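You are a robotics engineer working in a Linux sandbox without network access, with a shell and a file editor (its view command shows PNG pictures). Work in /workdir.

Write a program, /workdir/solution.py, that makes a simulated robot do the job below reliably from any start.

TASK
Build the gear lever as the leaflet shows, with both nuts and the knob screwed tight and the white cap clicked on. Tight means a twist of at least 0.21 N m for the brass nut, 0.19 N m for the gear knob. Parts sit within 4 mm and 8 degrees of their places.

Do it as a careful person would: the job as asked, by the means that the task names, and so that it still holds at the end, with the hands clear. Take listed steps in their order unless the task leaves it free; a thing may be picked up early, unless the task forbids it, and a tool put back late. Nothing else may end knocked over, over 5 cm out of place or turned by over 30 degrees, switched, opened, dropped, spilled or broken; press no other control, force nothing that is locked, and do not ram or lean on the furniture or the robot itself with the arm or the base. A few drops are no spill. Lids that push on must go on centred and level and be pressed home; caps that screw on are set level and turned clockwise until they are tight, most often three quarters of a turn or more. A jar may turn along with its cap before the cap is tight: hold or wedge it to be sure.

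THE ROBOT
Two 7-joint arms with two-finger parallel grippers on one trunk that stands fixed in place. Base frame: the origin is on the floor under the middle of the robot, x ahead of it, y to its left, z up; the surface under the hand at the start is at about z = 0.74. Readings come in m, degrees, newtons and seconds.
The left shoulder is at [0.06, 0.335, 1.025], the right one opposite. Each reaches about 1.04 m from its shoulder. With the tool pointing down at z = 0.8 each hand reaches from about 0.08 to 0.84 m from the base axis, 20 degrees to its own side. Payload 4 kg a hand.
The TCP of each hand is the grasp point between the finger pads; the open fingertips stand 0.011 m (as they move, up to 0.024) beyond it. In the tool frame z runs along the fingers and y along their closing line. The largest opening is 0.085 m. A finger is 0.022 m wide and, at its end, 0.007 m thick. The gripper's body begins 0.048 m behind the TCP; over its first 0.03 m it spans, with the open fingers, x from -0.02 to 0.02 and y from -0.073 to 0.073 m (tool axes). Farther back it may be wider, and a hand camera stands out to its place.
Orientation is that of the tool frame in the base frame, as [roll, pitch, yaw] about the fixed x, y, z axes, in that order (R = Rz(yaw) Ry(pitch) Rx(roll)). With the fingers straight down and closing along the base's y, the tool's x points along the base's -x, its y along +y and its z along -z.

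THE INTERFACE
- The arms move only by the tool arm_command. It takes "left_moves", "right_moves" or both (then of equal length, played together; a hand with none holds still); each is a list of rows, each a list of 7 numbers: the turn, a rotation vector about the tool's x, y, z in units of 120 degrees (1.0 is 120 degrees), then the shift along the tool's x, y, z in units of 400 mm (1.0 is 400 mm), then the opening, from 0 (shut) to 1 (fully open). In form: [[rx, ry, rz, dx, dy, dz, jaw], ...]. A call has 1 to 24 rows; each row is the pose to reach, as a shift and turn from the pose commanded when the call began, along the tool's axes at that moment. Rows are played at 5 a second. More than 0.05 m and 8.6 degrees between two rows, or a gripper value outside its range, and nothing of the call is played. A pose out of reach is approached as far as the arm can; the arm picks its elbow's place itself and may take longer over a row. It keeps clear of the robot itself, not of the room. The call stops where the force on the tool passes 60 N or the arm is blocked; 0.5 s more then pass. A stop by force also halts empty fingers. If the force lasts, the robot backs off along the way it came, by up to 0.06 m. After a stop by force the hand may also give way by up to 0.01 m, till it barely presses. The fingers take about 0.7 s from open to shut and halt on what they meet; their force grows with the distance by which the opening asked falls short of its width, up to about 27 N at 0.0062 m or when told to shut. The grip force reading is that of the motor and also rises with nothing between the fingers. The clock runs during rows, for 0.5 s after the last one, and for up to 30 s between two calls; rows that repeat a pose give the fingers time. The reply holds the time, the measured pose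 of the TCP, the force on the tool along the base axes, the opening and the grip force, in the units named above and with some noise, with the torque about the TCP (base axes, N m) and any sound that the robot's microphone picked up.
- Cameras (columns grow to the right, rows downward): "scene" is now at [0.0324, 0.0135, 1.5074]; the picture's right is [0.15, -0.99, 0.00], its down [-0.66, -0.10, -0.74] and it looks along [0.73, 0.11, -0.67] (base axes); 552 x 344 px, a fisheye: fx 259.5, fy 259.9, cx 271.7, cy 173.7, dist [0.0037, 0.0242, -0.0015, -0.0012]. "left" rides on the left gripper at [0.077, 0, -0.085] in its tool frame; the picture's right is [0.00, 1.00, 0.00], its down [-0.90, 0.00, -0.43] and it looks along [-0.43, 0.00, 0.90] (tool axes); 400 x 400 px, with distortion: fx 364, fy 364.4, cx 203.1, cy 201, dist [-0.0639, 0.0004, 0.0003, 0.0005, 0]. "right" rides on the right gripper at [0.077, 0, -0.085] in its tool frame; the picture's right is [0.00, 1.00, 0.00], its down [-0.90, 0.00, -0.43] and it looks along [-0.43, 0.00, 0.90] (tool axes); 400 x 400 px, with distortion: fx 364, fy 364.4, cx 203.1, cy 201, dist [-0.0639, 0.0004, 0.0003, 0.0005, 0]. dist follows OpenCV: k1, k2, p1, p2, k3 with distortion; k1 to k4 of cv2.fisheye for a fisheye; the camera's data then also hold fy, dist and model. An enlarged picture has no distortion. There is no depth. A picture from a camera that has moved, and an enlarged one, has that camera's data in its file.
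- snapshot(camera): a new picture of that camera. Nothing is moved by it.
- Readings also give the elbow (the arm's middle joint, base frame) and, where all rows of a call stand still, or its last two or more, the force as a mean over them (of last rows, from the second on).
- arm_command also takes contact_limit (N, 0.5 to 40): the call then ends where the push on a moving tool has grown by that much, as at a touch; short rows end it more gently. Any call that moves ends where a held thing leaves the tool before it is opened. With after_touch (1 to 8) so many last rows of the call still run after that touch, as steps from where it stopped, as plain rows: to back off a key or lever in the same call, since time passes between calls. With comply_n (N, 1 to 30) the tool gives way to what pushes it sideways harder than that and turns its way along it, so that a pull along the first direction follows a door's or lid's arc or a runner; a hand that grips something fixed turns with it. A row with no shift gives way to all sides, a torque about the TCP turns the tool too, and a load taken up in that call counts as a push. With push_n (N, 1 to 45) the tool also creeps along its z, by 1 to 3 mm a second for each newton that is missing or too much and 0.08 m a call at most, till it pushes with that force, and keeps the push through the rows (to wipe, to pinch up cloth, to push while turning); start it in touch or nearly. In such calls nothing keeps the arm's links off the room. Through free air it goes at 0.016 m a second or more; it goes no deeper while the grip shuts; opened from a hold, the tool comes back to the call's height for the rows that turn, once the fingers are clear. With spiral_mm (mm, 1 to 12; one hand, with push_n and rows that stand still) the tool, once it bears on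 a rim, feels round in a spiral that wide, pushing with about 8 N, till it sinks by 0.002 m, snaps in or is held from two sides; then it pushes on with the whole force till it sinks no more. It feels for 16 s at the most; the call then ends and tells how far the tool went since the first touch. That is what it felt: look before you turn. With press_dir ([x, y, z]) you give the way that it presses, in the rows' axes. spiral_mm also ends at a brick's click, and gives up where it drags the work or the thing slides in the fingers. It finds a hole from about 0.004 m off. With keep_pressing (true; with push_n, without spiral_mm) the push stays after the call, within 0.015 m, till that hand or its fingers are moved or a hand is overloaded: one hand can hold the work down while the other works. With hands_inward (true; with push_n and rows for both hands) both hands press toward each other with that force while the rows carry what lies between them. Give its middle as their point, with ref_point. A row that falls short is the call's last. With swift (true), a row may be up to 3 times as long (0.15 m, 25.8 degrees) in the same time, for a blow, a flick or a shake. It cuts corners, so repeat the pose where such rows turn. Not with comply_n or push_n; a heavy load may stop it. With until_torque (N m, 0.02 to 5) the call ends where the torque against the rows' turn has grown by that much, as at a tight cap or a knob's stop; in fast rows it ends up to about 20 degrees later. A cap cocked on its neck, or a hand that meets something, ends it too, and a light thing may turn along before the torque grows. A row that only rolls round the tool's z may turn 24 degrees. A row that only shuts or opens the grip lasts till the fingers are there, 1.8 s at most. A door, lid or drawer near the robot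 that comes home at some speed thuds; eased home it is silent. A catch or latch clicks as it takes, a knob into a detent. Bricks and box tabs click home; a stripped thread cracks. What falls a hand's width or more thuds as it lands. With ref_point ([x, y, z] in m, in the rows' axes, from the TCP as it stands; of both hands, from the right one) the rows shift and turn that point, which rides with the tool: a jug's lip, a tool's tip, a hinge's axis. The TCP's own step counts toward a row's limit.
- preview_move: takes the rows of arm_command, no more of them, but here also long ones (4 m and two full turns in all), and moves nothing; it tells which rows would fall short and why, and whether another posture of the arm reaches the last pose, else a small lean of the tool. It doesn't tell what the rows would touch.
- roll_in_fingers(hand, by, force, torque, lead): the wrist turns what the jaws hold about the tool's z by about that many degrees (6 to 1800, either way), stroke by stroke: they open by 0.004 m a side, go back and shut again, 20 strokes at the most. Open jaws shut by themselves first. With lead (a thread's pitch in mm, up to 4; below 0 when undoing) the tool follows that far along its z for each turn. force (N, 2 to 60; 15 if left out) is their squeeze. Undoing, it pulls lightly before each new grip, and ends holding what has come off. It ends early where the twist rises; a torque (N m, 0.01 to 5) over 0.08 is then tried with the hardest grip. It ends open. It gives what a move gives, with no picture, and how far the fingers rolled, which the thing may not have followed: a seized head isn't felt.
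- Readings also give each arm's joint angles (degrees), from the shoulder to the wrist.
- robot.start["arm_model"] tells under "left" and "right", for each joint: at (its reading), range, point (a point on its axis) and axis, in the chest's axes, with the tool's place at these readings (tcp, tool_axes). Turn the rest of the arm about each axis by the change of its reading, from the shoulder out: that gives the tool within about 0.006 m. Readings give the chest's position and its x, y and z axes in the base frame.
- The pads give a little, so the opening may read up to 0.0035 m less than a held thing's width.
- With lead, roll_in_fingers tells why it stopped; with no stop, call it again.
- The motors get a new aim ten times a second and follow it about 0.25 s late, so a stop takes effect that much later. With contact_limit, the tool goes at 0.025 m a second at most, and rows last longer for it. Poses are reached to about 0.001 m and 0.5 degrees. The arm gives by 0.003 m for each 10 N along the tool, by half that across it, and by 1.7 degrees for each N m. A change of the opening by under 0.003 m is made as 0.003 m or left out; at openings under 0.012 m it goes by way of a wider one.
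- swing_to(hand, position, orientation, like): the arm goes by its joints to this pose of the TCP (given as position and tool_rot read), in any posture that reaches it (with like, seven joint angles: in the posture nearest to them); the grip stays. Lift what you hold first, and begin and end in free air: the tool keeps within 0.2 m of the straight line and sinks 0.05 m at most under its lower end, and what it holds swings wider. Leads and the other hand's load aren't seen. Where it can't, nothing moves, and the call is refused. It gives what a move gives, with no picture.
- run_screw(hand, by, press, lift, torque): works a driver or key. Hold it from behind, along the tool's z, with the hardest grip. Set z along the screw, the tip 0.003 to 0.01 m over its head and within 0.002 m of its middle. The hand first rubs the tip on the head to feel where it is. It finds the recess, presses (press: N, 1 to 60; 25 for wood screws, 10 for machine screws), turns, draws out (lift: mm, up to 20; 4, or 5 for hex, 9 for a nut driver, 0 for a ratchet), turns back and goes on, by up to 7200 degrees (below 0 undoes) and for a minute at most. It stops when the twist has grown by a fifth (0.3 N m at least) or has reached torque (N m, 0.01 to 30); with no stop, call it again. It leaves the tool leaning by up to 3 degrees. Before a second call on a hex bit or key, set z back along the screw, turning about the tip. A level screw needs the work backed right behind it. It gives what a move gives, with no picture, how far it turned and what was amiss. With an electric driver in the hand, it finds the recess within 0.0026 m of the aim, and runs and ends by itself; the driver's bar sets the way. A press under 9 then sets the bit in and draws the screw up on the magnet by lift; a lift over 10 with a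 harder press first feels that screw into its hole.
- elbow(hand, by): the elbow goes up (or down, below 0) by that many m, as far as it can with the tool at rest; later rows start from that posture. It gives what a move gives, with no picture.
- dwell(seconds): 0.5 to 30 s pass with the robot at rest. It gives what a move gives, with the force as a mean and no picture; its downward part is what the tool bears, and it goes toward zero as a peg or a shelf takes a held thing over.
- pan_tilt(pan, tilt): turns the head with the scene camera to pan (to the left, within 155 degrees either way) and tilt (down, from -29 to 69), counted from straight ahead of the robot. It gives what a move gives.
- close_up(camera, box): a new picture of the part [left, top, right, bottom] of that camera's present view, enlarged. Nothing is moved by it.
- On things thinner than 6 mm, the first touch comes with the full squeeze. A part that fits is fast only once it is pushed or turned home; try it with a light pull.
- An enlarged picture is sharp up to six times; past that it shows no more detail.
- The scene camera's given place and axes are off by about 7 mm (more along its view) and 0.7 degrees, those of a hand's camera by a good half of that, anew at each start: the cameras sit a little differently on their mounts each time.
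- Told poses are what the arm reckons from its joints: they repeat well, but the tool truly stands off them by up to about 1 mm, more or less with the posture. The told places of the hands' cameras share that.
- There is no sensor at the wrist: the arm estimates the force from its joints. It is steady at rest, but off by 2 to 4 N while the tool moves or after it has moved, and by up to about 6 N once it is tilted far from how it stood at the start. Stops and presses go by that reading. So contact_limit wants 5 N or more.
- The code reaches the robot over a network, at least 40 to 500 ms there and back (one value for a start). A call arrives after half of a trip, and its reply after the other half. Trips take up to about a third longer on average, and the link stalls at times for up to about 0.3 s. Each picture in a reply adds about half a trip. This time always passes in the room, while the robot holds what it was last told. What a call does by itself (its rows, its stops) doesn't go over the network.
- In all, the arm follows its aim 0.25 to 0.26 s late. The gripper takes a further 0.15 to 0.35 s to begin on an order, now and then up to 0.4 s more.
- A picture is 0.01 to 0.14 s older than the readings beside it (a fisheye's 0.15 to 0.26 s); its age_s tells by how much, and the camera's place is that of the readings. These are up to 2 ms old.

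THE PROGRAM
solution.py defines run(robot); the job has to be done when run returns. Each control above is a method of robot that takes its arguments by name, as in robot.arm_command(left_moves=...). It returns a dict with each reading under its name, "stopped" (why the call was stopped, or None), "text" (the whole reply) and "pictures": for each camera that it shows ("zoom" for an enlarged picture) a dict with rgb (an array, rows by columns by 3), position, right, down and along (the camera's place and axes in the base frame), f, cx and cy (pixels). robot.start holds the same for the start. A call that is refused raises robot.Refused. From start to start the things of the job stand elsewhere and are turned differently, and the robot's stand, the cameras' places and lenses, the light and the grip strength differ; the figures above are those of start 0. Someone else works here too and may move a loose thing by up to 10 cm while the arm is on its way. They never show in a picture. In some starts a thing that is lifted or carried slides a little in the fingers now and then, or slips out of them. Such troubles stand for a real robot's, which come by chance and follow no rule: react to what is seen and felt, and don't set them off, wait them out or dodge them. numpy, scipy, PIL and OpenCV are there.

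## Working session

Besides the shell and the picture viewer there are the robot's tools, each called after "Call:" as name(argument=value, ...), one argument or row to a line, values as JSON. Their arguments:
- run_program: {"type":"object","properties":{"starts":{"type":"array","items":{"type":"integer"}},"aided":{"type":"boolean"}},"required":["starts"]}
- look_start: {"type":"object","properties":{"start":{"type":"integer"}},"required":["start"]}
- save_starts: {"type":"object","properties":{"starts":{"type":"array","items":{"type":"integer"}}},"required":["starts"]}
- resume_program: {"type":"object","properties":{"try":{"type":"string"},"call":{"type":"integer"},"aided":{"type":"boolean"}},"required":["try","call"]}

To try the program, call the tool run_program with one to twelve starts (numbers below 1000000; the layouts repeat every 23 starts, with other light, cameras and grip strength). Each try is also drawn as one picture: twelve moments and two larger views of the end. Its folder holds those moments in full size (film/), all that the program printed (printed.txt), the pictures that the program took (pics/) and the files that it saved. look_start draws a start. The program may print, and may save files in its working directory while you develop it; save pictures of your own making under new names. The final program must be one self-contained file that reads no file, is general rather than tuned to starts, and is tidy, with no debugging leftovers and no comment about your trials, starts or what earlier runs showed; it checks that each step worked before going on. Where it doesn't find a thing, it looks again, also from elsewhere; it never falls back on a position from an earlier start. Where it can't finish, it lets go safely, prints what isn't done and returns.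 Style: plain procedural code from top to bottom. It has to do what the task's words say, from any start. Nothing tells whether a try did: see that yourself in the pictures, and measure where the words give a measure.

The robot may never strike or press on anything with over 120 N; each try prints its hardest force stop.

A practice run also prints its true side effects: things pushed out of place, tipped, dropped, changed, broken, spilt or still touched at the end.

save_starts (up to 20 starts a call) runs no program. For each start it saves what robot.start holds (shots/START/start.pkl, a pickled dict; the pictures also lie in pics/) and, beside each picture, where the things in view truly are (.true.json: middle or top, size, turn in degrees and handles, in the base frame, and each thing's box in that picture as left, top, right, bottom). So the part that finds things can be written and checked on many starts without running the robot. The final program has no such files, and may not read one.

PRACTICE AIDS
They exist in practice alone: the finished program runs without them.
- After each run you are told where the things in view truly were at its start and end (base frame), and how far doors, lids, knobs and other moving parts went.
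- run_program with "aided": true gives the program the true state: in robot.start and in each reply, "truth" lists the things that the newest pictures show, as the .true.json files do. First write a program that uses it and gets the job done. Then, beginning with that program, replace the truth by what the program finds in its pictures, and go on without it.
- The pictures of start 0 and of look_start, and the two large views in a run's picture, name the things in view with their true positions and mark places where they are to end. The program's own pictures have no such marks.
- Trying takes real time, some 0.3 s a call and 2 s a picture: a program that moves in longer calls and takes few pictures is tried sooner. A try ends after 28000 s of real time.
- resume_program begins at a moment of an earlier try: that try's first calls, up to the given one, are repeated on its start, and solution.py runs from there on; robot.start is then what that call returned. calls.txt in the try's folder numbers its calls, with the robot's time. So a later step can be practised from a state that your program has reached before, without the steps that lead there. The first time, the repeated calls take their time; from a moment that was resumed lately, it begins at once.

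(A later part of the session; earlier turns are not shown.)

View /tmp/s.png

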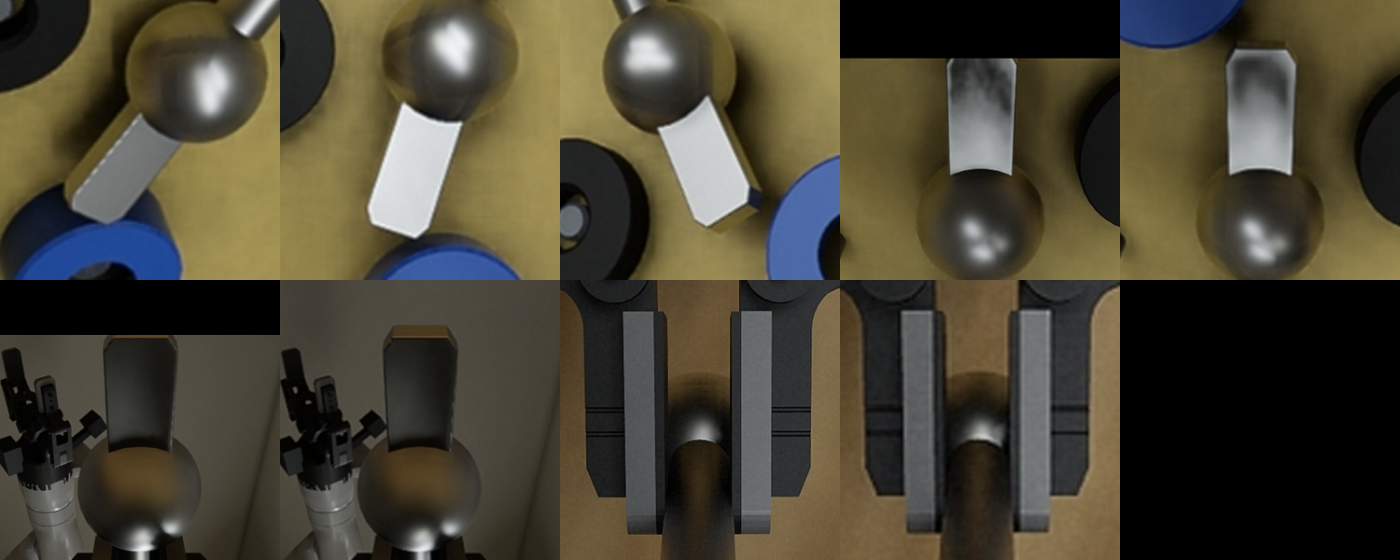

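```bash
cd /workdir; ls; wc -l src/*; cat build.py; cat src/a_base.py src/b_shapes.py
```

```text
__pycache__
bak
build.py
dbg.py
dev.cfg
dev.py
ds.py
dv.py
geo.py
main.py
mont.py
mot.py
pics
rect.py
runs
scenes.pkl
shapefit.py
shapes.py
shots
show.py
solution.py
src
start0
state.pkl
state2.pkl
survey.pkl
survey0.pkl
survey1.pkl
survey10.pkl
survey11.pkl
survey2.pkl
survey3.pkl
survey4.pkl
survey5.pkl
survey6.pkl
survey7.pkl
survey8.pkl
survey9.pkl
tr.py
viz.py
   85 src/a_base.py
  200 src/b_shapes.py
  126 src/c_vision.py
  287 src/d_search.py
  152 src/e_room.py
  181 src/f_arm.py
  130 src/g_look.py
  272 src/h_grip.py
  303 src/i_job.py
   31 src/z_collect.py
   92 src/z_dev.py
   33 src/z_exp.py
 1892 total
import glob,sys
def text(): return ''.join(open(f).read() for f in sorted(glob.glob('/workdir/src/[a-y]_*.py')))
def load():
    open('/workdir/main.py','w').write(text())
if __name__=='__main__':
    load()
    tail=open('/workdir/src/'+sys.argv[1]).read() if len(sys.argv)>1 else ''
    open('/workdir/solution.py','w').write(text()+tail)
"""Builds the gear lever of the leaflet with two arms and their hand cameras.

Every thing has a shape model. It is found by matching that shape's contours with picture edges,
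gripped where a box model of the gripper has room, measured again in the hand, set in its place by
touch, and then checked by sight. Poses are 4 x 4 matrices in m; shapes are written in mm.
A step that goes wrong raises RuntimeError and is begun anew from a fresh look.
"""
from collections import namedtuple
from contextlib import suppress

import cv2
import numpy as np
from scipy.spatial.transform import Rotation

UP = np.array([0.0, 0.0, 1.0])
TABLE = 0.74
SIDE = {'left': 1.0, 'right': -1.0}
OTHER = {'left': 'right', 'right': 'left'}
FULL_OPENING = 0.085
# A hand's camera in its tool frame.
LENS = np.array([[0, -0.9026, -0.4305, 0.077], [1, 0, 0, 0], [0, -0.4305, 0.9026, -0.085], [0, 0, 0, 1]])

# What is known so far: the last readings, the cameras' calibration, where things are, what is held.
S = {}
# The solids of every thing. Those of the housing grow by each part that is built in.
SHAPES = {}


# ---------------------------------------------------------------- poses

def unit(v):
    return v / np.maximum(np.linalg.norm(v, axis=-1, keepdims=True), 1e-12)


def shift(x, y=None, z=None):
    T = np.eye(4)
    T[:3, 3] = x if y is None else (x, y, z)
    return T


def turn(axis, degrees=1.0):
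    """A turn about 'x', 'y', 'z' or a vector, whose length multiplies the angle."""
    vector = np.eye(3)['xyz'.index(axis)] if isinstance(axis, str) else np.asarray(axis, float)
    T = np.eye(4)
    T[:3, :3] = Rotation.from_rotvec(vector * degrees, degrees=True).as_matrix()
    return T


def turn_vector(T):
    return Rotation.from_matrix(T[:3, :3]).as_rotvec(degrees=True)


def placed(T, position):
    """The same attitude at another position."""
    return shift(position - T[:3, 3]) @ T


def inverse(T):
    return np.linalg.inv(T)


def carried(T, points):
    return points @ T[:3, :3].T + T[:3, 3]


def swing(a, b):
    """The shortest turn from one unit vector to another, as a vector in degrees."""
    axis = np.cross(a, b)
    if np.linalg.norm(axis) < 1e-9:
        axis = 1e-9 * np.cross(a, [0.6, 0.48, 0.64])
    return unit(axis) * np.degrees(np.arctan2(np.linalg.norm(axis), a @ b))


def lean(axis):
    """Degrees between unit vectors and the vertical."""
    return np.degrees(np.arccos(np.clip(axis[..., 2], -1, 1)))


def heading(T):
    return np.degrees(np.arctan2(T[1, 0], T[0, 0]))


def tool_down(yaw, tilt=0.0):
    """Fingers down with the camera toward the azimuth yaw; a positive tilt lifts the camera."""
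    return turn('z', yaw) @ turn('y', -tilt) @ turn('x', 180)


# ---------------------------------------------------------------- shapes

def distance_table(polygon):
    """A lookup table of the signed distance to a polygon, negative inside."""
    low, high = polygon.min(0) - 0.003, polygon.max(0) + 0.003
    cell = max(0.0002, (high - low).max() / 400)
    mask = np.zeros(np.ceil((high - low) / cell).astype(int)[::-1] + 1, np.uint8)
    cv2.fillPoly(mask, [np.round((polygon - low) / cell * 16).astype(np.int32)], 1, shift=4)
    table = cv2.distanceTransform(1 - mask, cv2.DIST_L2, 5) - cv2.distanceTransform(mask, cv2.DIST_L2, 5) + mask
    return low, cell, table * np.float32(cell)


def counterclockwise(points):
    x, y = points.T
    return points if x @ np.roll(y, -1) > y @ np.roll(x, -1) else points[::-1]


def along_edge(a, b, spacing):
    n = max(1, round(np.linalg.norm(b - a) / spacing))
    return a + (b - a) * ((np.arange(n) + 0.5) / n)[:, None]


def grid(low, high, pitch, z=TABLE):
    x, y = np.meshgrid(np.arange(low[0], high[0], pitch), np.arange(low[1], high[1], pitch))
    return np.c_[x.ravel(), y.ravel(), np.full(x.size, z)]


def spokes(radius, spacing):
    angle = np.linspace(0, 2 * np.pi, max(10, int(2 * np.pi * radius / spacing)), endpoint=False)
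    return np.c_[np.cos(angle), np.sin(angle), 0 * angle]


def lathe(profile, x=0, y=0):
    """A solid of revolution from its closed outline of (radius, height).

    A solid lists its edge points, each with its direction and the normals of its two faces,
    points on its skin, and a distance table."""
    outline = counterclockwise(np.array(profile, float) / 1000)
    run = unit(np.roll(outline, -1, 0) - outline)
    normal = np.c_[run[:, 1], -run[:, 0]]
    edges, flanks, skin = [], [], []
    for i, (r, z) in enumerate(outline):
        following = outline[(i + 1) % len(outline)]
        if r > 0:
            out = spokes(r, 0.0012)
            faces = [out * normal[k, 0] + UP * normal[k, 1] for k in (i - 1, i)]
            edges.append(np.stack([out * r + UP * z, np.cross(UP, out)] + faces, 1))
        if normal[i, 0] > 1e-3:
            flanks += [[*point, *normal[i]] for point in along_edge(outline[i], following, 0.0012)]
        if normal[i, 0] > -1e-3:
            skin += [spokes(a, 0.004) * a + UP * b for a, b in along_edge(outline[i], following, 0.004)]
    return {'at': np.array([x, y, 0]) / 1000, 'edges': np.concatenate(edges), 'flanks': np.array(flanks),
            'skin': np.concatenate(skin), 'table': distance_table(np.where(outline[:, :1] > 0, outline, outline - [0.003, 0]))}


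def prism(corners, foot, top, spacing=1.2):
    """An upright solid from its ground plan and two heights."""
    outline = counterclockwise(np.array(corners, float) / 1000)
    low, high = (np.c_[outline, np.full(len(outline), z / 1000)] for z in (foot, top))
    normal = np.cross(unit(np.roll(low, -1, 0) - low), UP)
    edges = []
    for i in range(len(low)):
        for a, b, face in ((high[i - 1], high[i], UP), (low[i - 1], low[i], -UP), (low[i], high[i], normal[i])):
            edges += [[point, unit(b - a), face, normal[i - 1]] for point in along_edge(a, b, spacing / 1000)]
    solid = {'at': np.zeros(3), 'span': (foot / 1000, top / 1000), 'edges': np.array(edges), 'table': distance_table(outline)}
    face = grid(outline.min(0), outline.max(0), 0.004, top / 1000)
    return solid | {'skin': np.r_[solid['edges'][::2, 0], face[depth([solid], face) <= 0]]}


def box(length, width, foot, top, x=0, y=0, spacing=1.2):
    return prism([(x + a * length / 2, y + b * width / 2) for a, b in ((-1, -1), (1, -1), (1, 1), (-1, 1))], foot, top, spacing)


def peg(radius, foot, top, x, y):
    return lathe([(0, foot), (radius, foot), (radius, top), (0, top)], x, y)


def arc(x, y, radius, first, last):
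    return [(x + radius * np.cos(a), y + radius * np.sin(a)) for a in np.radians(np.linspace(first, last, 9))]


def doubled(half):
    """A whole outline from its half, by a half turn."""
    return np.r_[half, -np.array(half)]


def make_shapes():
    """The solids of every thing, with its foot at the origin as it stands when built in."""
    seat = [(9, 0), (19, 0), (20, 1), (20, 16), (19, 17), (16.3, 17), (15.2, 15.8), (14.2, 11.7), (12.2, 8), (9, 4.8)]
    ball = [(15 * np.sin(a), 39.5 - 15 * np.cos(a)) for a in np.radians(np.linspace(20, 157, 13))]
    shaft = lathe([(0, 25.4)] + ball + [(5.8, 138), (5, 138.5), (5, 151.2), (4.2, 152), (0, 152)])
    stud = [(0, 16), (10.9, 16), (10.9, 44.2), (10.1, 45), (3.95, 45), (3.95, 103.2), (3.15, 104), (0, 104)]
    flange = doubled(arc(54, 0, 15, -66, 66) + [(22.3, 29.6)] + arc(0, 42, 10, 38, 142) + [(-22.3, 29.6)])
    board = box(240, 230, 0, 10, spacing=3)
    return {
        'housing': [box(180, 120, 0, 12, spacing=3), prism(flange, 12, 16, 2), box(51.8, 51.8, 16, 38),
                    lathe([(20.3, 38), (24.35, 38), (24.35, 41), (21.5, 41), (20.3, 40)]), box(14.6, 6.6, 37.9, 38.01),
                    lathe(stud, -54), lathe(stud, 54), peg(4.6, 16, 19.8, 0, -42), peg(4.6, 16, 19.8, 0, 42)],
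        'first board': [board, box(25, 17, 10, 30, -80, 74), box(7, 51, 10, 18, 6.5, 68), box(7, 51, 10, 18, 70.5, 68)]
                       + [peg(r, 10, 22, x, y) for r, x, y in ((3, -25, -3.5), (3, 65, -3.5), (4.5, -75, -70), (5.5, 0, -70), (5.5, 75, -70))],
        'second board': [board] + [peg(r, 10, 22, x, y) for r, x, y in ((4, -40, 77), (11.5, -75, 4), (4.5, 5, -1),
                                                                        (5.3, 75, -75), (3, -80, -75), (3, -10, -75))],
        'tray': [box(310, 390, 0, 40, spacing=4), lathe([(0, 40), (115, 40), (40, 150), (0, 150)])],
        'shirts': [box(286, 350, 0, 30, spacing=6)],
        'leaflet': [box(420, 300, -3, 0, y=150, spacing=4), box(420, 300, -100, -3, y=150, spacing=9)],
        'cream seat': [lathe(seat)],
        'lever': [shaft, box(14, 6, 0, 26, spacing=0.7)],
        'blue seat': [lathe([(r, 17 - z) for r, z in seat])],
        'cushion': [lathe([(8, 0), (18, 0), (19, 1), (19, 8), (18, 9), (8, 9), (6.5, 7.5), (6.5, 1.5)])],
        'spacer': [lathe([(5.3, 0), (7.4, 0), (8, 0.6), (8, 36.4), (7.4, 37), (5.3, 37), (4.5, 36.2), (4.5, 0.8)])],
        'plate': [prism(doubled(arc(54, 0, 12, -75, 75) + arc(0, 0, 26, 75, 105)), 0, 6),
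                  lathe([(9, 6), (15, 6), (15, 17), (9, 17)]), peg(4.7, 5.9, 6.01, -54, 0), peg(4.7, 5.9, 6.01, 54, 0)],
        'nut': [lathe([(5, 0), (9, 0), (9, 4), (13.3, 4), (14, 4.7), (14, 14.3), (13.3, 15), (5, 15), (4.3, 14.3), (4.3, 0.7)])],
        'boot': [lathe([(15.5, 0), (23, 0), (24, 1), (24, 9), (18.5, 12.4), (21.3, 16), (14.8, 20), (17.2, 23.5), (10.5, 27),
                        (11, 28), (11, 31), (10, 32), (6.8, 32), (6.8, 20), (15.5, 11)])],
        'collar': [lathe([(6.5, 0), (10, 0), (10, 12), (16.4, 12), (17, 12.6), (17, 15.4), (16.4, 16), (6.5, 16)])],
        'spring': [lathe([(6.7, 0), (8.5, 0), (8.5, 18), (6.7, 18)])],
        'knob': [lathe([(5.3, 0), (12, 0), (13, 1), (14.5, 6), (19.3, 14), (21.5, 20), (21.5, 26), (20, 30), (17.3, 33.5),
                        (15.5, 34), (6, 34), (6, 39), (5, 40), (0, 40), (0, 15), (5.3, 15)])],
        'cap': [lathe([(7.3, 0), (15, 0), (15, 9.7), (13.7, 11), (0, 11), (0, 6.5), (6.2, 6.5), (6.2, 1.1)])]}


def skin_of(solids):
    return np.concatenate([solid['skin'] + solid['at'] for solid in solids])


def middle_of(name):
    """The middle of a part's height on its axis."""
    return UP * max(solid['edges'][:, 0, 2].max() for solid in SHAPES[name]) / 2


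def centre(name, pose):
    return carried(pose, middle_of(name))


def flipped(name, pose):
    return pose @ shift(2 * middle_of(name)) @ turn('x', 180)


def depth(solids, points):
    """The signed distance of points from a set of solids, negative inside."""
    result = np.full(points.shape[:-1], np.inf)
    for solid in solids:
        low, cell, table = solid['table']
        x, y, z = np.moveaxis(points - solid['at'], -1, 0)
        a, b = (x, y) if 'span' in solid else (np.hypot(x, y), z)
        a, b = (a - low[0]) / cell, (b - low[1]) / cell
        column, row = np.clip(a, 0, table.shape[1] - 1), np.clip(b, 0, table.shape[0] - 1)
        d = table[(row + 0.5).astype(int), (column + 0.5).astype(int)] + cell * np.maximum(abs(a - column), abs(b - row))
        if 'span' in solid:
            d = np.maximum(d, np.maximum(solid['span'][0] - z, z - solid['span'][1]))
        result = np.minimum(result, d)
    return result


def contours(solids, eye, thin=1, others=()):
    """The edges that eye sees: points, their directions, and which of them lie on an outline."""
    found = []
    for solid in solids:
        e = eye - solid['at']
        point, run, face, next_face = np.moveaxis(solid['edges'][::thin], 1, 0)
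        first, second = ((e - point) * face).sum(1) > 0, ((e - point) * next_face).sum(1) > 0
        keep = (first != second) | (first & second & ((face * next_face).sum(1) < 0.78))
        found.append((point[keep] + solid['at'], run[keep], (first != second)[keep]))
        if 'flanks' in solid:
            r, z, nr, nz = solid['flanks'][::thin].T
            cosine = (nr * r - nz * (e[2] - z)) / (nr * max(np.hypot(e[0], e[1]), 1e-9))
            r, z, nr, nz, cosine = (v[np.abs(cosine) < 1, None] for v in (r, z, nr, nz, cosine))
            for way in (-1, 1):
                angle = np.arctan2(e[1], e[0]) + way * np.arccos(cosine)
                out = np.c_[np.cos(angle), np.sin(angle), 0 * angle]
                found.append((solid['at'] + out * r + UP * z, UP * nr - out * nz, np.ones(len(r), bool)))
    points, runs, rims = (np.concatenate(column) for column in zip(*found))
    sight = unit(eye - points)
    steps = np.cumsum(np.minimum(0.0006 * 1.2 ** np.arange(32), 0.006))[::thin, None]
    clear = depth([*solids, *others], points[:, None] + sight[:, None] * steps).min(1) > -0.0002
    clear &= np.abs((sight * runs).sum(1)) < 0.95
    return points[clear], runs[clear], rims[clear]


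def fingertip(opening):
    """How far the fingertips stand beyond the TCP."""
    return np.sqrt(0.05715 ** 2 - (opening / 2 - 0.0052) ** 2) - 0.0324


def gripper_boxes(opening):
    """Middles and half sizes of boxes round the gripper's +y half in the tool frame, the finger's three first."""
    y, tip = opening * 500, fingertip(opening) * 1000
    spans = np.array([[(-11, 11), (y, y + 7.5), (tip - 37.5, tip)],
                      [(-7.5, 7.5), (y, y + 13.5), (tip - 45, tip - 6)],
                      [(-13.5, 13.5), (y, y + 31), (tip - 55, tip - 39)],
                      [(-19.5, 19.5), (max(y / 2, 7), 63 + y / 3.5), (-95, tip - 52)],
                      [(-20, 20), (-40, 40), (-100, -48)],
                      [(-62, 38), (-38, 38), (-130, -80)],
                      [(30, 97), (-16, 16), (-120, -84)],
                      [(-45, 82), (-45, 45), (-175, -130)],
                      [(-48, 48), (-48, 48), (-340, -175)]]) / 1000
    return spans.mean(2), (spans[..., 1] - spans[..., 0]) / 2
```

```bash
cd /workdir; cat src/c_vision.py src/d_search.py
```

```text
# ---------------------------------------------------------------- pictures and edge fitting

def told_camera(picture):
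    T = shift(np.array(picture['position']))
    T[:3, :3] = Rotation.from_matrix(np.array([picture['right'], picture['down'], picture['along']]).T).as_matrix()
    return T


def camera(view):
    """The pose of a view's camera, corrected by the calibration of its mount."""
    fix = S['mount'][view['hand']]
    return view['told'] @ shift(fix[:3]) @ turn(np.degrees(fix[3:]))


def project(view, points):
    local = carried(inverse(camera(view)), points)
    return view['centre'] + view['f'] * local[..., :2] / np.maximum(local[..., 2:], 1e-3)


def in_picture(view, pixels):
    return ((pixels > 3) & (pixels < np.array(view['rgb'].shape[1::-1]) - 4)).all(-1)


def sample(image, pixels):
    flat = pixels.reshape(-1, pixels.shape[-2], 2).astype(np.float32)
    return cv2.remap(image, flat, None, cv2.INTER_LINEAR).reshape(pixels.shape[:-1] + image.shape[2:])


def behind_grippers(view, points):
    """Which points the grippers hide in a view."""
    hidden = np.zeros(len(points), bool)
    for tool, opening in view['grippers']:
        middle, half = gripper_boxes(opening)
        middle, half = np.r_[middle[:5], middle[:4] * [1, -1, 1]], np.r_[half[:5], half[:4]] + [0.0005, 0, 0.0005]
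        eye = carried(inverse(tool), camera(view)[:3, 3])
        ray = carried(inverse(tool), points)[:, None] - eye + 1e-9
        near, far = (middle - eye) / ray - half / np.abs(ray), (middle - eye) / ray + half / np.abs(ray)
        hidden |= (np.maximum(near.max(2), 0) < np.minimum(far.min(2), 1)).any(1)
    return hidden


def explained(view):
    """A view's mask of the pixels that are put down to a known large thing (1) or part (2)."""
    if 'explained' not in view:
        view['explained'] = np.zeros(view['rgb'].shape[:2], np.uint8)
    return view['explained']


def gradients(view):
    if 'slopes' not in view:
        smooth = cv2.GaussianBlur(np.log(cv2.GaussianBlur(view['rgb'].astype(np.float32), (0, 0), 0.7) + 45), (0, 0), 0.7)
        view['slopes'] = [cv2.Sobel(smooth, cv2.CV_32F, 1 - k, k, scale=0.125) for k in (0, 1)]
    return view['slopes']


def seen_contours(view, solids, pose, thin, others=()):
    """The contour points of a shape that a view shows, in the base frame."""
    points, runs, rims = contours(solids, carried(inverse(pose), camera(view)[:3, 3]), thin, others)
    points, runs = carried(pose, points), runs @ pose[:3, :3].T
    pixels = project(view, points)
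    keep = in_picture(view, pixels) & ~behind_grippers(view, points)
    return points[keep], runs[keep], rims[keep]


def edge_matches(view, points, runs, reach):
    """Pairs contour points with the nearest picture edge across them.

    Gives the direction across, the edge's offset along it in m, and the trust in each pair."""
    eye = camera(view)
    pixels = project(view, points)
    across = unit(np.cross(runs, points - eye[:3, 3]))
    normal = unit((across @ eye[:3, :3])[:, :2])
    scale = ((project(view, points + 1e-4 * across) - pixels) * normal).sum(1) / 1e-4
    width = max(reach * np.median(scale), 0.8)
    steps = np.arange(-np.ceil(2.5 * width) - 1, np.ceil(2.5 * width) + 2)
    gx, gy = (sample(g, pixels[:, None] + steps[:, None] * normal[:, None]) for g in gradients(view))
    nx, ny = normal[:, 0, None, None], normal[:, 1, None, None]
    strong = np.sqrt(((gx * nx + gy * ny) ** 2).sum(2))
    aslant = ((gx * ny - gy * nx) ** 2).sum(2)[:, 1:-1]
    before, here, after = strong[:, :-2], strong[:, 1:-1], strong[:, 2:]
    peak = (here > before) & (here >= after)
    where = steps[1:-1] + np.where(peak, 0.5 * (before - after) / np.minimum(before - 2 * here + after, -1e-9), 0)
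    trust = peak * here ** 2 / (here ** 2 + 6 * aslant + 0.02 ** 2) * np.exp(-0.5 * (where / width) ** 2)
    best = np.arange(len(points)), trust.argmax(1)
    return across, where[best] / scale, trust[best]


def fit(solids, pose, views, loose, reach=2.0, frame=np.eye(4), pivot=(0, 0, 0), others=(), mount=None, finest=0.3):
    """Moves a shape till its contours lie on the views' edges; gives the pose and how well they agree.

    loose: how far (mm, degrees) its pivot may shift and turn along and about the axes of frame.
    reach, finest: how far (mm) edges are sought at first and at last. others: solids in its own frame that may hide it.
    mount: a hand whose camera mount is corrected along with it."""
    first = pose = pose @ shift(pivot)
    spread = np.r_[np.array(loose[:3]) / 1000, np.radians(loose[3:]), [0.005, 0.005, 0.008], [0.008] * 3]
    axes = np.kron(np.diag([1.0, 1, 0, 0]), frame[:3, :3].T) + np.diag([0.0] * 6 + [1.0] * 6)
    stiffness = axes.T @ np.diag(spread ** -2.0) @ axes
    while True:
        gone = np.r_[(pose - first)[:3, 3], np.radians(turn_vector(pose @ inverse(first))), S['mount'].get(mount, np.zeros(6))]
        H, g, agreed, counted = stiffness.copy(), -stiffness @ gone, 0.0, 10.0
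        for view in views:
            points, runs, rims = seen_contours(view, solids, pose @ inverse(shift(pivot)), 2 if reach > 0.5 else 1, others)
            if len(points) < 5:
                continue
            across, offset, trust = edge_matches(view, points, runs, reach / 1000)
            column, row = project(view, points).astype(int).T
            own = explained(view)[row, column] == 0
            trust *= own
            J = np.c_[across, np.cross(points - pose[:3, 3], across), np.zeros((len(points), 6))]
            if view['hand'] == mount:
                eye = camera(view)
                J[:, 6:] = -np.c_[across @ eye[:3, :3], np.cross(points - eye[:3, 3], across) @ eye[:3, :3]]
            weight = trust / (0.0005 + reach / 1000) ** 2
            H += J.T @ (J * weight[:, None])
            g += J.T @ (weight * offset)
            agreed += trust @ (0.3 + 0.7 * rims)
            counted += (0.3 + 0.7 * rims) @ (0.4 + 0.6 * own)
        step = np.linalg.solve(H, g)
        pose = placed(turn(np.degrees(step[3:6])) @ pose, pose[:3, 3] + step[:3])
        if mount:
            S['mount'][mount] = S['mount'][mount] + step[6:]
        if reach <= finest:
            return pose @ inverse(shift(pivot)), agreed / counted
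        reach = max(finest, reach * 0.75)


# ---------------------------------------------------------------- finding things

# The colour of each thing, and the share of it that shows this colour at least. Steel mirrors the rest.
COLOURS = {'housing': ('blue', 0.3), 'first board': ('yellow', 0.5), 'second board': ('yellow', 0.5),
           'tray': ('pale', 0.3), 'shirts': ('blue', 0.7), 'leaflet': ('pale', 0.5),
           'blue seat': ('blue', 0.7), 'collar': ('red', 0.7), 'boot': ('black', 0.8), 'knob': ('black', 0.7),
           'cushion': ('black', 0.7), 'cap': ('pale', 0.7), 'cream seat': ('pale', 0.4), 'lever': ('steel', 0.3),
           'plate': ('warm', 0.5), 'nut': ('warm', 0.7), 'spacer': ('steel', 0.2), 'spring': ('warm', 0.6)}
FIXTURES = ('housing', 'first board', 'second board', 'tray', 'shirts', 'leaflet')
# Parts whose spin about their axis matters, and parts that go in either way up.
KEYED = ('lever', 'plate')
TWO_WAY = ('cushion', 'spacer', 'spring')


def colour_gains(views):
    """The channel gains that undo a camera's colour cast, from the boards: the yellowest large area."""
    pixels = np.concatenate([cv2.blur(view['rgb'], (8, 8))[::8, ::8].reshape(-1, 3) for view in views]) + 1.0
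    ratios = pixels / pixels[:, 1:2]
    ratios = ratios[(ratios[:, 2] < 0.8) & (pixels[:, 1] > 50)]
    if len(ratios) < 100:
        return np.ones(3)
    warmth = np.log(ratios[:, 0] * ratios[:, 2])
    return np.array([1.11, 1.0, 0.6]) / np.median(ratios[np.abs(warmth - np.percentile(warmth, 8)) < 0.04], 0)


def colour_mask(view, colour):
    if 'colours' not in view:
        r, g, b = np.moveaxis(np.log(cv2.blur(view['rgb'], (3, 3)) * np.float32(S['gains'][view['hand']]) + 12), 2, 0)
        red, blue, light = r - g, b - g, g - np.percentile(g[::4, ::4], 70)
        grey = (np.abs(red) < 0.15) & (blue > -0.24) & (blue < 0.15)
        view['colours'] = {'yellow': (np.abs(red - 0.1) < 0.06) & (np.abs(blue + 0.46) < 0.07), 'blue': blue - red > 0.28,
                           'red': (red > 0.45) & (blue > -0.25), 'black': grey & (light < -0.55), 'steel': grey,
                           'pale': grey & (light > -1.0), 'warm': (blue < -0.2) & (red < 0.55)}
    return view['colours'][colour]


def flesh(name):
    """Some points spread through a thing, where its colour is to be seen."""
    if ('flesh', name) not in S:
        solids = SHAPES[name][:1]
        skin = skin_of(solids)
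        points = np.random.default_rng(0).uniform(skin.min(0), skin.max(0), (2000, 3))
        S['flesh', name] = points[depth(solids, points) < -0.0003][:40]
    return S['flesh', name]


def colour_share(colour, points, views):
    """How many of these points have the colour in the views, as a share of those that show."""
    seen = [np.zeros(0)]
    for view in views:
        pixels = project(view, points)
        column, row = pixels[in_picture(view, pixels) & ~behind_grippers(view, points)].astype(int).T
        seen.append(colour_mask(view, colour)[row, column] & (explained(view)[row, column] < 2))
    seen = np.concatenate(seen)
    return seen.sum() / max(len(seen), 5)


def colour_match(name, pose, views):
    """From 0 to 1: how far a thing at this pose has its colour in the views; a large one, just up to its outline."""
    colour, share = COLOURS[name]
    if name not in FIXTURES:
        return min(1.0, colour_share(colour, carried(pose, flesh(name)), views) / share)
    edges = SHAPES[name][0]['edges']
    point, _, _, outward = np.moveaxis(edges[edges[:, 2, 2] > 0.5], 1, 0)
    inside, outside = (colour_share(colour, carried(pose, point + way * outward), views) for way in (-0.012, 0.02))
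    return max(0.0, inside - outside)


def silhouette(view, colour):
    """A view that shows only the large areas of one colour."""
    mask = cv2.morphologyEx(cv2.medianBlur(colour_mask(view, colour) * np.uint8(60), 7), cv2.MORPH_OPEN, np.ones((15, 15)))
    return {key: view[key] for key in ('hand', 'f', 'centre', 'told', 'grippers', 'distance')} | {'rgb': np.dstack([mask] * 3)}


def edge_maps(view, slack):
    """The picture in cells of slack (m): how strong an edge runs near each cell, for eight directions."""
    if ('maps', slack) not in view:
        gx, gy = gradients(view)
        xx, yy, xy = (gx * gx).sum(2), (gy * gy).sum(2), (gx * gy).sum(2)
        strength, angle = (xx + yy) / (xx + yy + 0.03 ** 2), np.arctan2(2 * xy, xx - yy)
        strength *= explained(view) == 0
        cell = max(1, round(0.6 * slack * view['f'] / view['distance']))
        brush = np.ones((2 * cell + 1,) * 2, np.uint8)
        maps = np.array([cv2.dilate(strength * np.maximum(0, np.cos(angle - k * np.pi / 4)), brush)[cell // 2::cell, cell // 2::cell]
                         for k in range(8)])
        maps = np.maximum(maps - 0.6 * np.sort(maps, 0)[2], np.float32(0.25) * (explained(view)[cell // 2::cell, cell // 2::cell] == 1))
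        view['maps', slack] = cell, np.pad(maps, ((0, 0), (1, 1), (1, 1)))
    return view['maps', slack]


def templates(name, attitudes, sight):
    """For each attitude, 64 contour points and their directions as seen along sight."""
    is_round = name not in FIXTURES and name != 'plate'
    points, runs = [], []
    for T in attitudes:
        x, y, z = sight @ T[:3, :3]
        polar = round(np.degrees(np.arccos(np.clip(z, -1, 1))) / 6) * 6 if is_round else 180 * int(z < 0)
        if (name, polar) not in S:
            eye = turn('y', polar)[:3, 2] * (0.35 if is_round else 3.0) + middle_of(name)
            point, run, rim = contours(SHAPES[name] if name == 'plate' else SHAPES[name][:1], eye)
            weight = np.cumsum(0.3 + 0.7 * rim)
            chosen = np.searchsorted(weight, (np.arange(64) + 0.5) / 64 * weight[-1])
            S[name, polar] = point[chosen], run[chosen]
        c, s = unit(np.array([x + 1e-9, y])) if is_round else (1, 0)
        axes = T[:3, :3] @ [[c, -s, 0], [s, c, 0], [0, 0, 1]]
        points.append(S[name, polar][0] @ axes.T + T[:3, 3])
        runs.append(S[name, polar][1] @ axes.T)
    return np.array(points), np.array(runs)


def match(name, attitudes, spots, views, slack):
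    """How well the thing's contours meet edges, for each of some neighbouring spots and each attitude."""
    total, count = np.zeros((len(spots), len(attitudes)), np.float32), np.full((len(spots), 1), 20)
    middle = spots.mean(0)
    for view in views:
        eye = camera(view)
        shown = (in_picture(view, project(view, spots)) & ~behind_grippers(view, spots)) | (name in FIXTURES)
        if not shown.any():
            continue
        points, runs = templates(name, attitudes, unit(eye[:3, 3] - middle))
        normal = np.cross(runs, points + middle - eye[:3, 3]) @ eye[:3, :3]
        cell, maps = edge_maps(view, slack)
        height, width = maps.shape[1:]
        layer = (np.round(np.arctan2(normal[..., 1], normal[..., 0]) * 8 / np.pi).astype(np.int32) % 8) * (height * width)
        offsets = np.moveaxis(points @ eye[:3, :3], 2, 0).astype(np.float32)
        scale, (left, top) = np.float32(view['f'] / cell), np.float32((view['centre'] + 0.5) / cell + 1)
        for i, (x, y, z) in zip(np.flatnonzero(shown), carried(inverse(eye), spots[shown]).astype(np.float32)):
            zoom = scale / np.maximum(offsets[2] + z, 0.01)
            column = np.clip((offsets[0] + x) * zoom + left, 0, width - 1).astype(np.int32)
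            row = np.clip((offsets[1] + y) * zoom + top, 0, height - 1).astype(np.int32)
            total[i] += maps.take(layer + row * width + column).sum(1)
        count[shown] += 64
    return total / (200 if name in FIXTURES else count)


def resting(name, tilts):
    """The attitudes in which a part may lie with these tilts, each over the origin."""
    attitudes = []
    for tilt in tilts:
        steps = 120 if name == 'lever' and tilt else max(1, round(18 * np.sin(np.radians(tilt)) ** 0.6))
        turns = [turn('z', a) @ turn('y', tilt) for a in np.arange(steps) * 360 / steps]
        if name == 'plate':
            turns = [turn('z', a) @ turn(axis, tilt) for a in range(0, 360 if tilt else 180, 5) for axis in ('xy' if tilt else 'x')]
        for T in turns:
            T = T @ shift(-middle_of(name))
            foot = carried(T, skin_of(SHAPES[name])[::3])[:, 2].min()
            lifts = (0.0, 0.008) if tilt == 0 else (-0.002,) if name == 'plate' else (-0.005, 0.001)
            attitudes += [shift(0, 0, lift - foot) @ T for lift in lifts]
    return attitudes


def likely_spots(name, spots, views):
    """Those spots round which some view shows enough of the thing's colour and of edges."""
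    colour, share = COLOURS[name]
    radius = np.linalg.norm(flesh(name)[:, :2], axis=1).mean() + 0.004
    likely = np.zeros(len(spots), bool)
    for view in views:
        size = (int(2 * radius * view['f'] / view['distance']) + 1,) * 2
        edges = (sum((g * g).sum(2) for g in gradients(view)) > 0.03 ** 2) & (explained(view) == 0)
        good = cv2.blur(colour_mask(view, colour).astype(np.float32), size) > 0.4 * share
        good &= cv2.blur(edges.astype(np.float32), (int(1.3 * size[0]),) * 2) > 0.03
        pixels = project(view, spots + UP * 0.01)
        seen = in_picture(view, pixels)
        seen[seen] = good[pixels[seen, 1].astype(int), pixels[seen, 0].astype(int)]
        seen[seen] = ~behind_grippers(view, spots[seen])
        likely |= seen
    return spots[likely]


def guesses(name, attitudes, spots, views, slack, many):
    """The best distinct poses of a coarse search over spots and attitudes."""
    if len(spots) == 0:
        return []
    tiles = np.unique((spots[:, :2] - spots[:, :2].min(0)) // (40 * slack), axis=0, return_inverse=True)[1].ravel()
    scores = np.zeros((len(spots), len(attitudes)), np.float32)
    for tile in np.unique(tiles):
        scores[tiles == tile] = match(name, attitudes, spots[tiles == tile], views, slack)
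    axes = np.array(attitudes)[:, :3, 0 if name in FIXTURES or name == 'plate' else 2]
    poses = []
    while len(poses) < many and scores.max() > 0.05:
        i, k = np.unravel_index(scores.argmax(), scores.shape)
        poses.append(shift(spots[i]) @ attitudes[k])
        scores[np.ix_(np.linalg.norm(spots - spots[i], axis=1) < 5 * slack, axes @ axes[k] > 0.85)] = 0
    return poses


def find_fixture(names, views):
    """Which of these large things, all of one outline, shows best where nothing is known yet: name, pose, score."""
    name, spots = names[0], grid((0.4, -0.9), (1.0, 0.9), 0.01)
    for other, pose in S['fixtures'].items():
        spots = spots[depth(SHAPES[other][:1], carried(inverse(pose), spots)) > 0.06]
    if name == 'shirts':
        spots = spots[spots[:, 1] < right_wall() + 0.22]
    tilt = turn('x', 60 if name == 'leaflet' else 0)
    yaws = range(0, 180, 4) if name == 'housing' or 'board' in name else range(-110, -69, 4)
    best = None, 0.0
    for source in (views, [silhouette(view, COLOURS[name][0]) for view in views]):
        for guess in guesses(name, [turn('z', yaw) @ tilt for yaw in yaws], spots, source, 0.007, 5):
            pose, _ = fit(SHAPES[name][:1], guess, source, (30, 30, 0.1, 0.01, 0.01, 10), 10.0, finest=3.0)
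            if colour_match(name, pose, views) > 0.2:
                pose, score = fit(SHAPES[name][:None if name == 'housing' else 1], pose, views, (9, 9, 0.1, 0.01, 0.01, 3), 4.0, finest=0.6)
                best = max(best, (pose, score * colour_match(name, pose, views)), key=lambda found: found[1])
    pose, score = best
    if 'board' in name and score:
        choices = [(other, pose @ turn('z', yaw)) for other in names for yaw in range(0, 360, 90)]
        name, pose = max(choices, key=lambda c: fit(SHAPES[c[0]][1:], c[1], views, (3, 3, 0.1, 0.01, 0.01, 1))[1])
        pose, _ = fit(SHAPES[name], pose, views, (5, 5, 0.1, 0.01, 0.01, 2), 4.0)
    return name, pose, score


def find_fixtures(kinds, views):
    """Finds those of these large things that are not known yet."""
    for kind in kinds:
        names = [name for name in FIXTURES if kind in name and name not in S['fixtures']]
        name, pose, score = find_fixture(names, views) if names else (None, None, 0.0)
        if score > 0.06:
            S['fixtures'][name] = pose


def sunk(name, pose, things):
    """The share of a part that would lie inside the table or these (name, pose) things."""
    points = carried(pose, flesh(name))
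    inside = points[:, 2] < TABLE - 0.003
    for other, place in things:
        inside |= depth(SHAPES[other], carried(inverse(place), points)) < -0.0015
    return inside.mean()


def judged(name, guess, views, reach=2.5):
    """Fits a part from a guess; gives how well it shows and its pose."""
    solids = SHAPES[name][:1] if name == 'lever' else SHAPES[name]
    pose, score = fit(solids, guess, views, (6, 6, 5, 15, 15, 15), reach, pivot=middle_of(name))
    return score * colour_match(name, pose, views) * max(0.0, 1 - 4 * sunk(name, pose, S['fixtures'].items())), pose


def explain(views, name, pose, margin=0.003):
    """Marks the pixels that a known thing accounts for: their edges count for nothing else."""
    for view in views:
        mask, mark = explained(view), 1 if name in FIXTURES else 2
        width = round(margin * view['f'] / view['distance'])
        for solid in SHAPES[name][:1 if name == 'leaflet' else None]:
            pixels = np.clip(project(view, carried(pose, solid['edges'][:, 0] + solid['at'])), -3000, 3000).astype(np.int32)
            hull = cv2.convexHull(pixels)
            cv2.polylines(mask, [hull], True, mark, 2 * width + 1)
            if 'board' not in name or solid is not SHAPES[name][0]:
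                cv2.fillConvexPoly(mask, hull, mark)
        view.pop(('maps', 0.002), None)


def candidates(name, spots, views, many):
    """Poses over these spots at which a part may lie, each after its score, the best first."""
    likely, poses = likely_spots(name, spots, views), []
    if name != 'lever':
        poses += guesses(name, resting(name, (0,)), likely, views, 0.002, many)
    elif 'first board' in S['fixtures']:
        socket = S['fixtures']['first board'] @ shift(-0.08, 0.074, 0.01)
        poses += [socket] * int((np.linalg.norm(spots - socket[:3, 3], axis=1) < 0.02).any())
    tilts = {'lever': (95,), 'plate': (17,), 'spacer': (70, 90), 'spring': (30, 60, 90), 'cushion': (20, 40, 65)}
    poses += guesses(name, resting(name, tilts.get(name, (20, 40, 65, 90, 115, 135, 155, 180))), likely, views, 0.002, many)
    return sorted((judged(name, pose, views) for pose in poses), key=lambda candidate: -candidate[0])


def free_spots(low, high):
    """Spots of the table and the boards between two corners, but not beyond the tray or the shirts."""
    spots = grid(low, high, 0.003)
    for name, pose in S['fixtures'].items():
        near = depth(SHAPES[name][:2 if name == 'leaflet' else 1], carried(inverse(pose), spots + UP * 0.005)) < 0.002
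        spots[near, 2] = TABLE + 0.01
        spots = spots[~near | ('board' in name)]
        if name in ('tray', 'shirts'):
            spots = spots[(pose[1, 3] - spots[:, 1]) * pose[1, 3] > 0]
    return spots


def find_parts(wanted, spots, views):
    """A list of (name, pose) for those of the wanted parts that show. Small ones are sought in what large ones leave."""
    found = []
    for group in (('blue seat', 'collar', 'plate', 'lever'), ('boot', 'knob', 'cushion', 'cream seat'), ('cap', 'nut'), ('spacer',), ('spring',)):
        offers = [(score, name, pose) for name in group if name in wanted
                  for score, pose in candidates(name, spots, views, 4 + 4 * wanted.count(name))]
        for score, name, pose in sorted(offers, key=lambda offer: -offer[0]):
            if score > 0.1 and [other for other, _ in found].count(name) < wanted.count(name) and colour_match(name, pose, views) > 0.6:
                found.append((name, pose))
                explain(views, name, pose, 0.0015)
    return found
```

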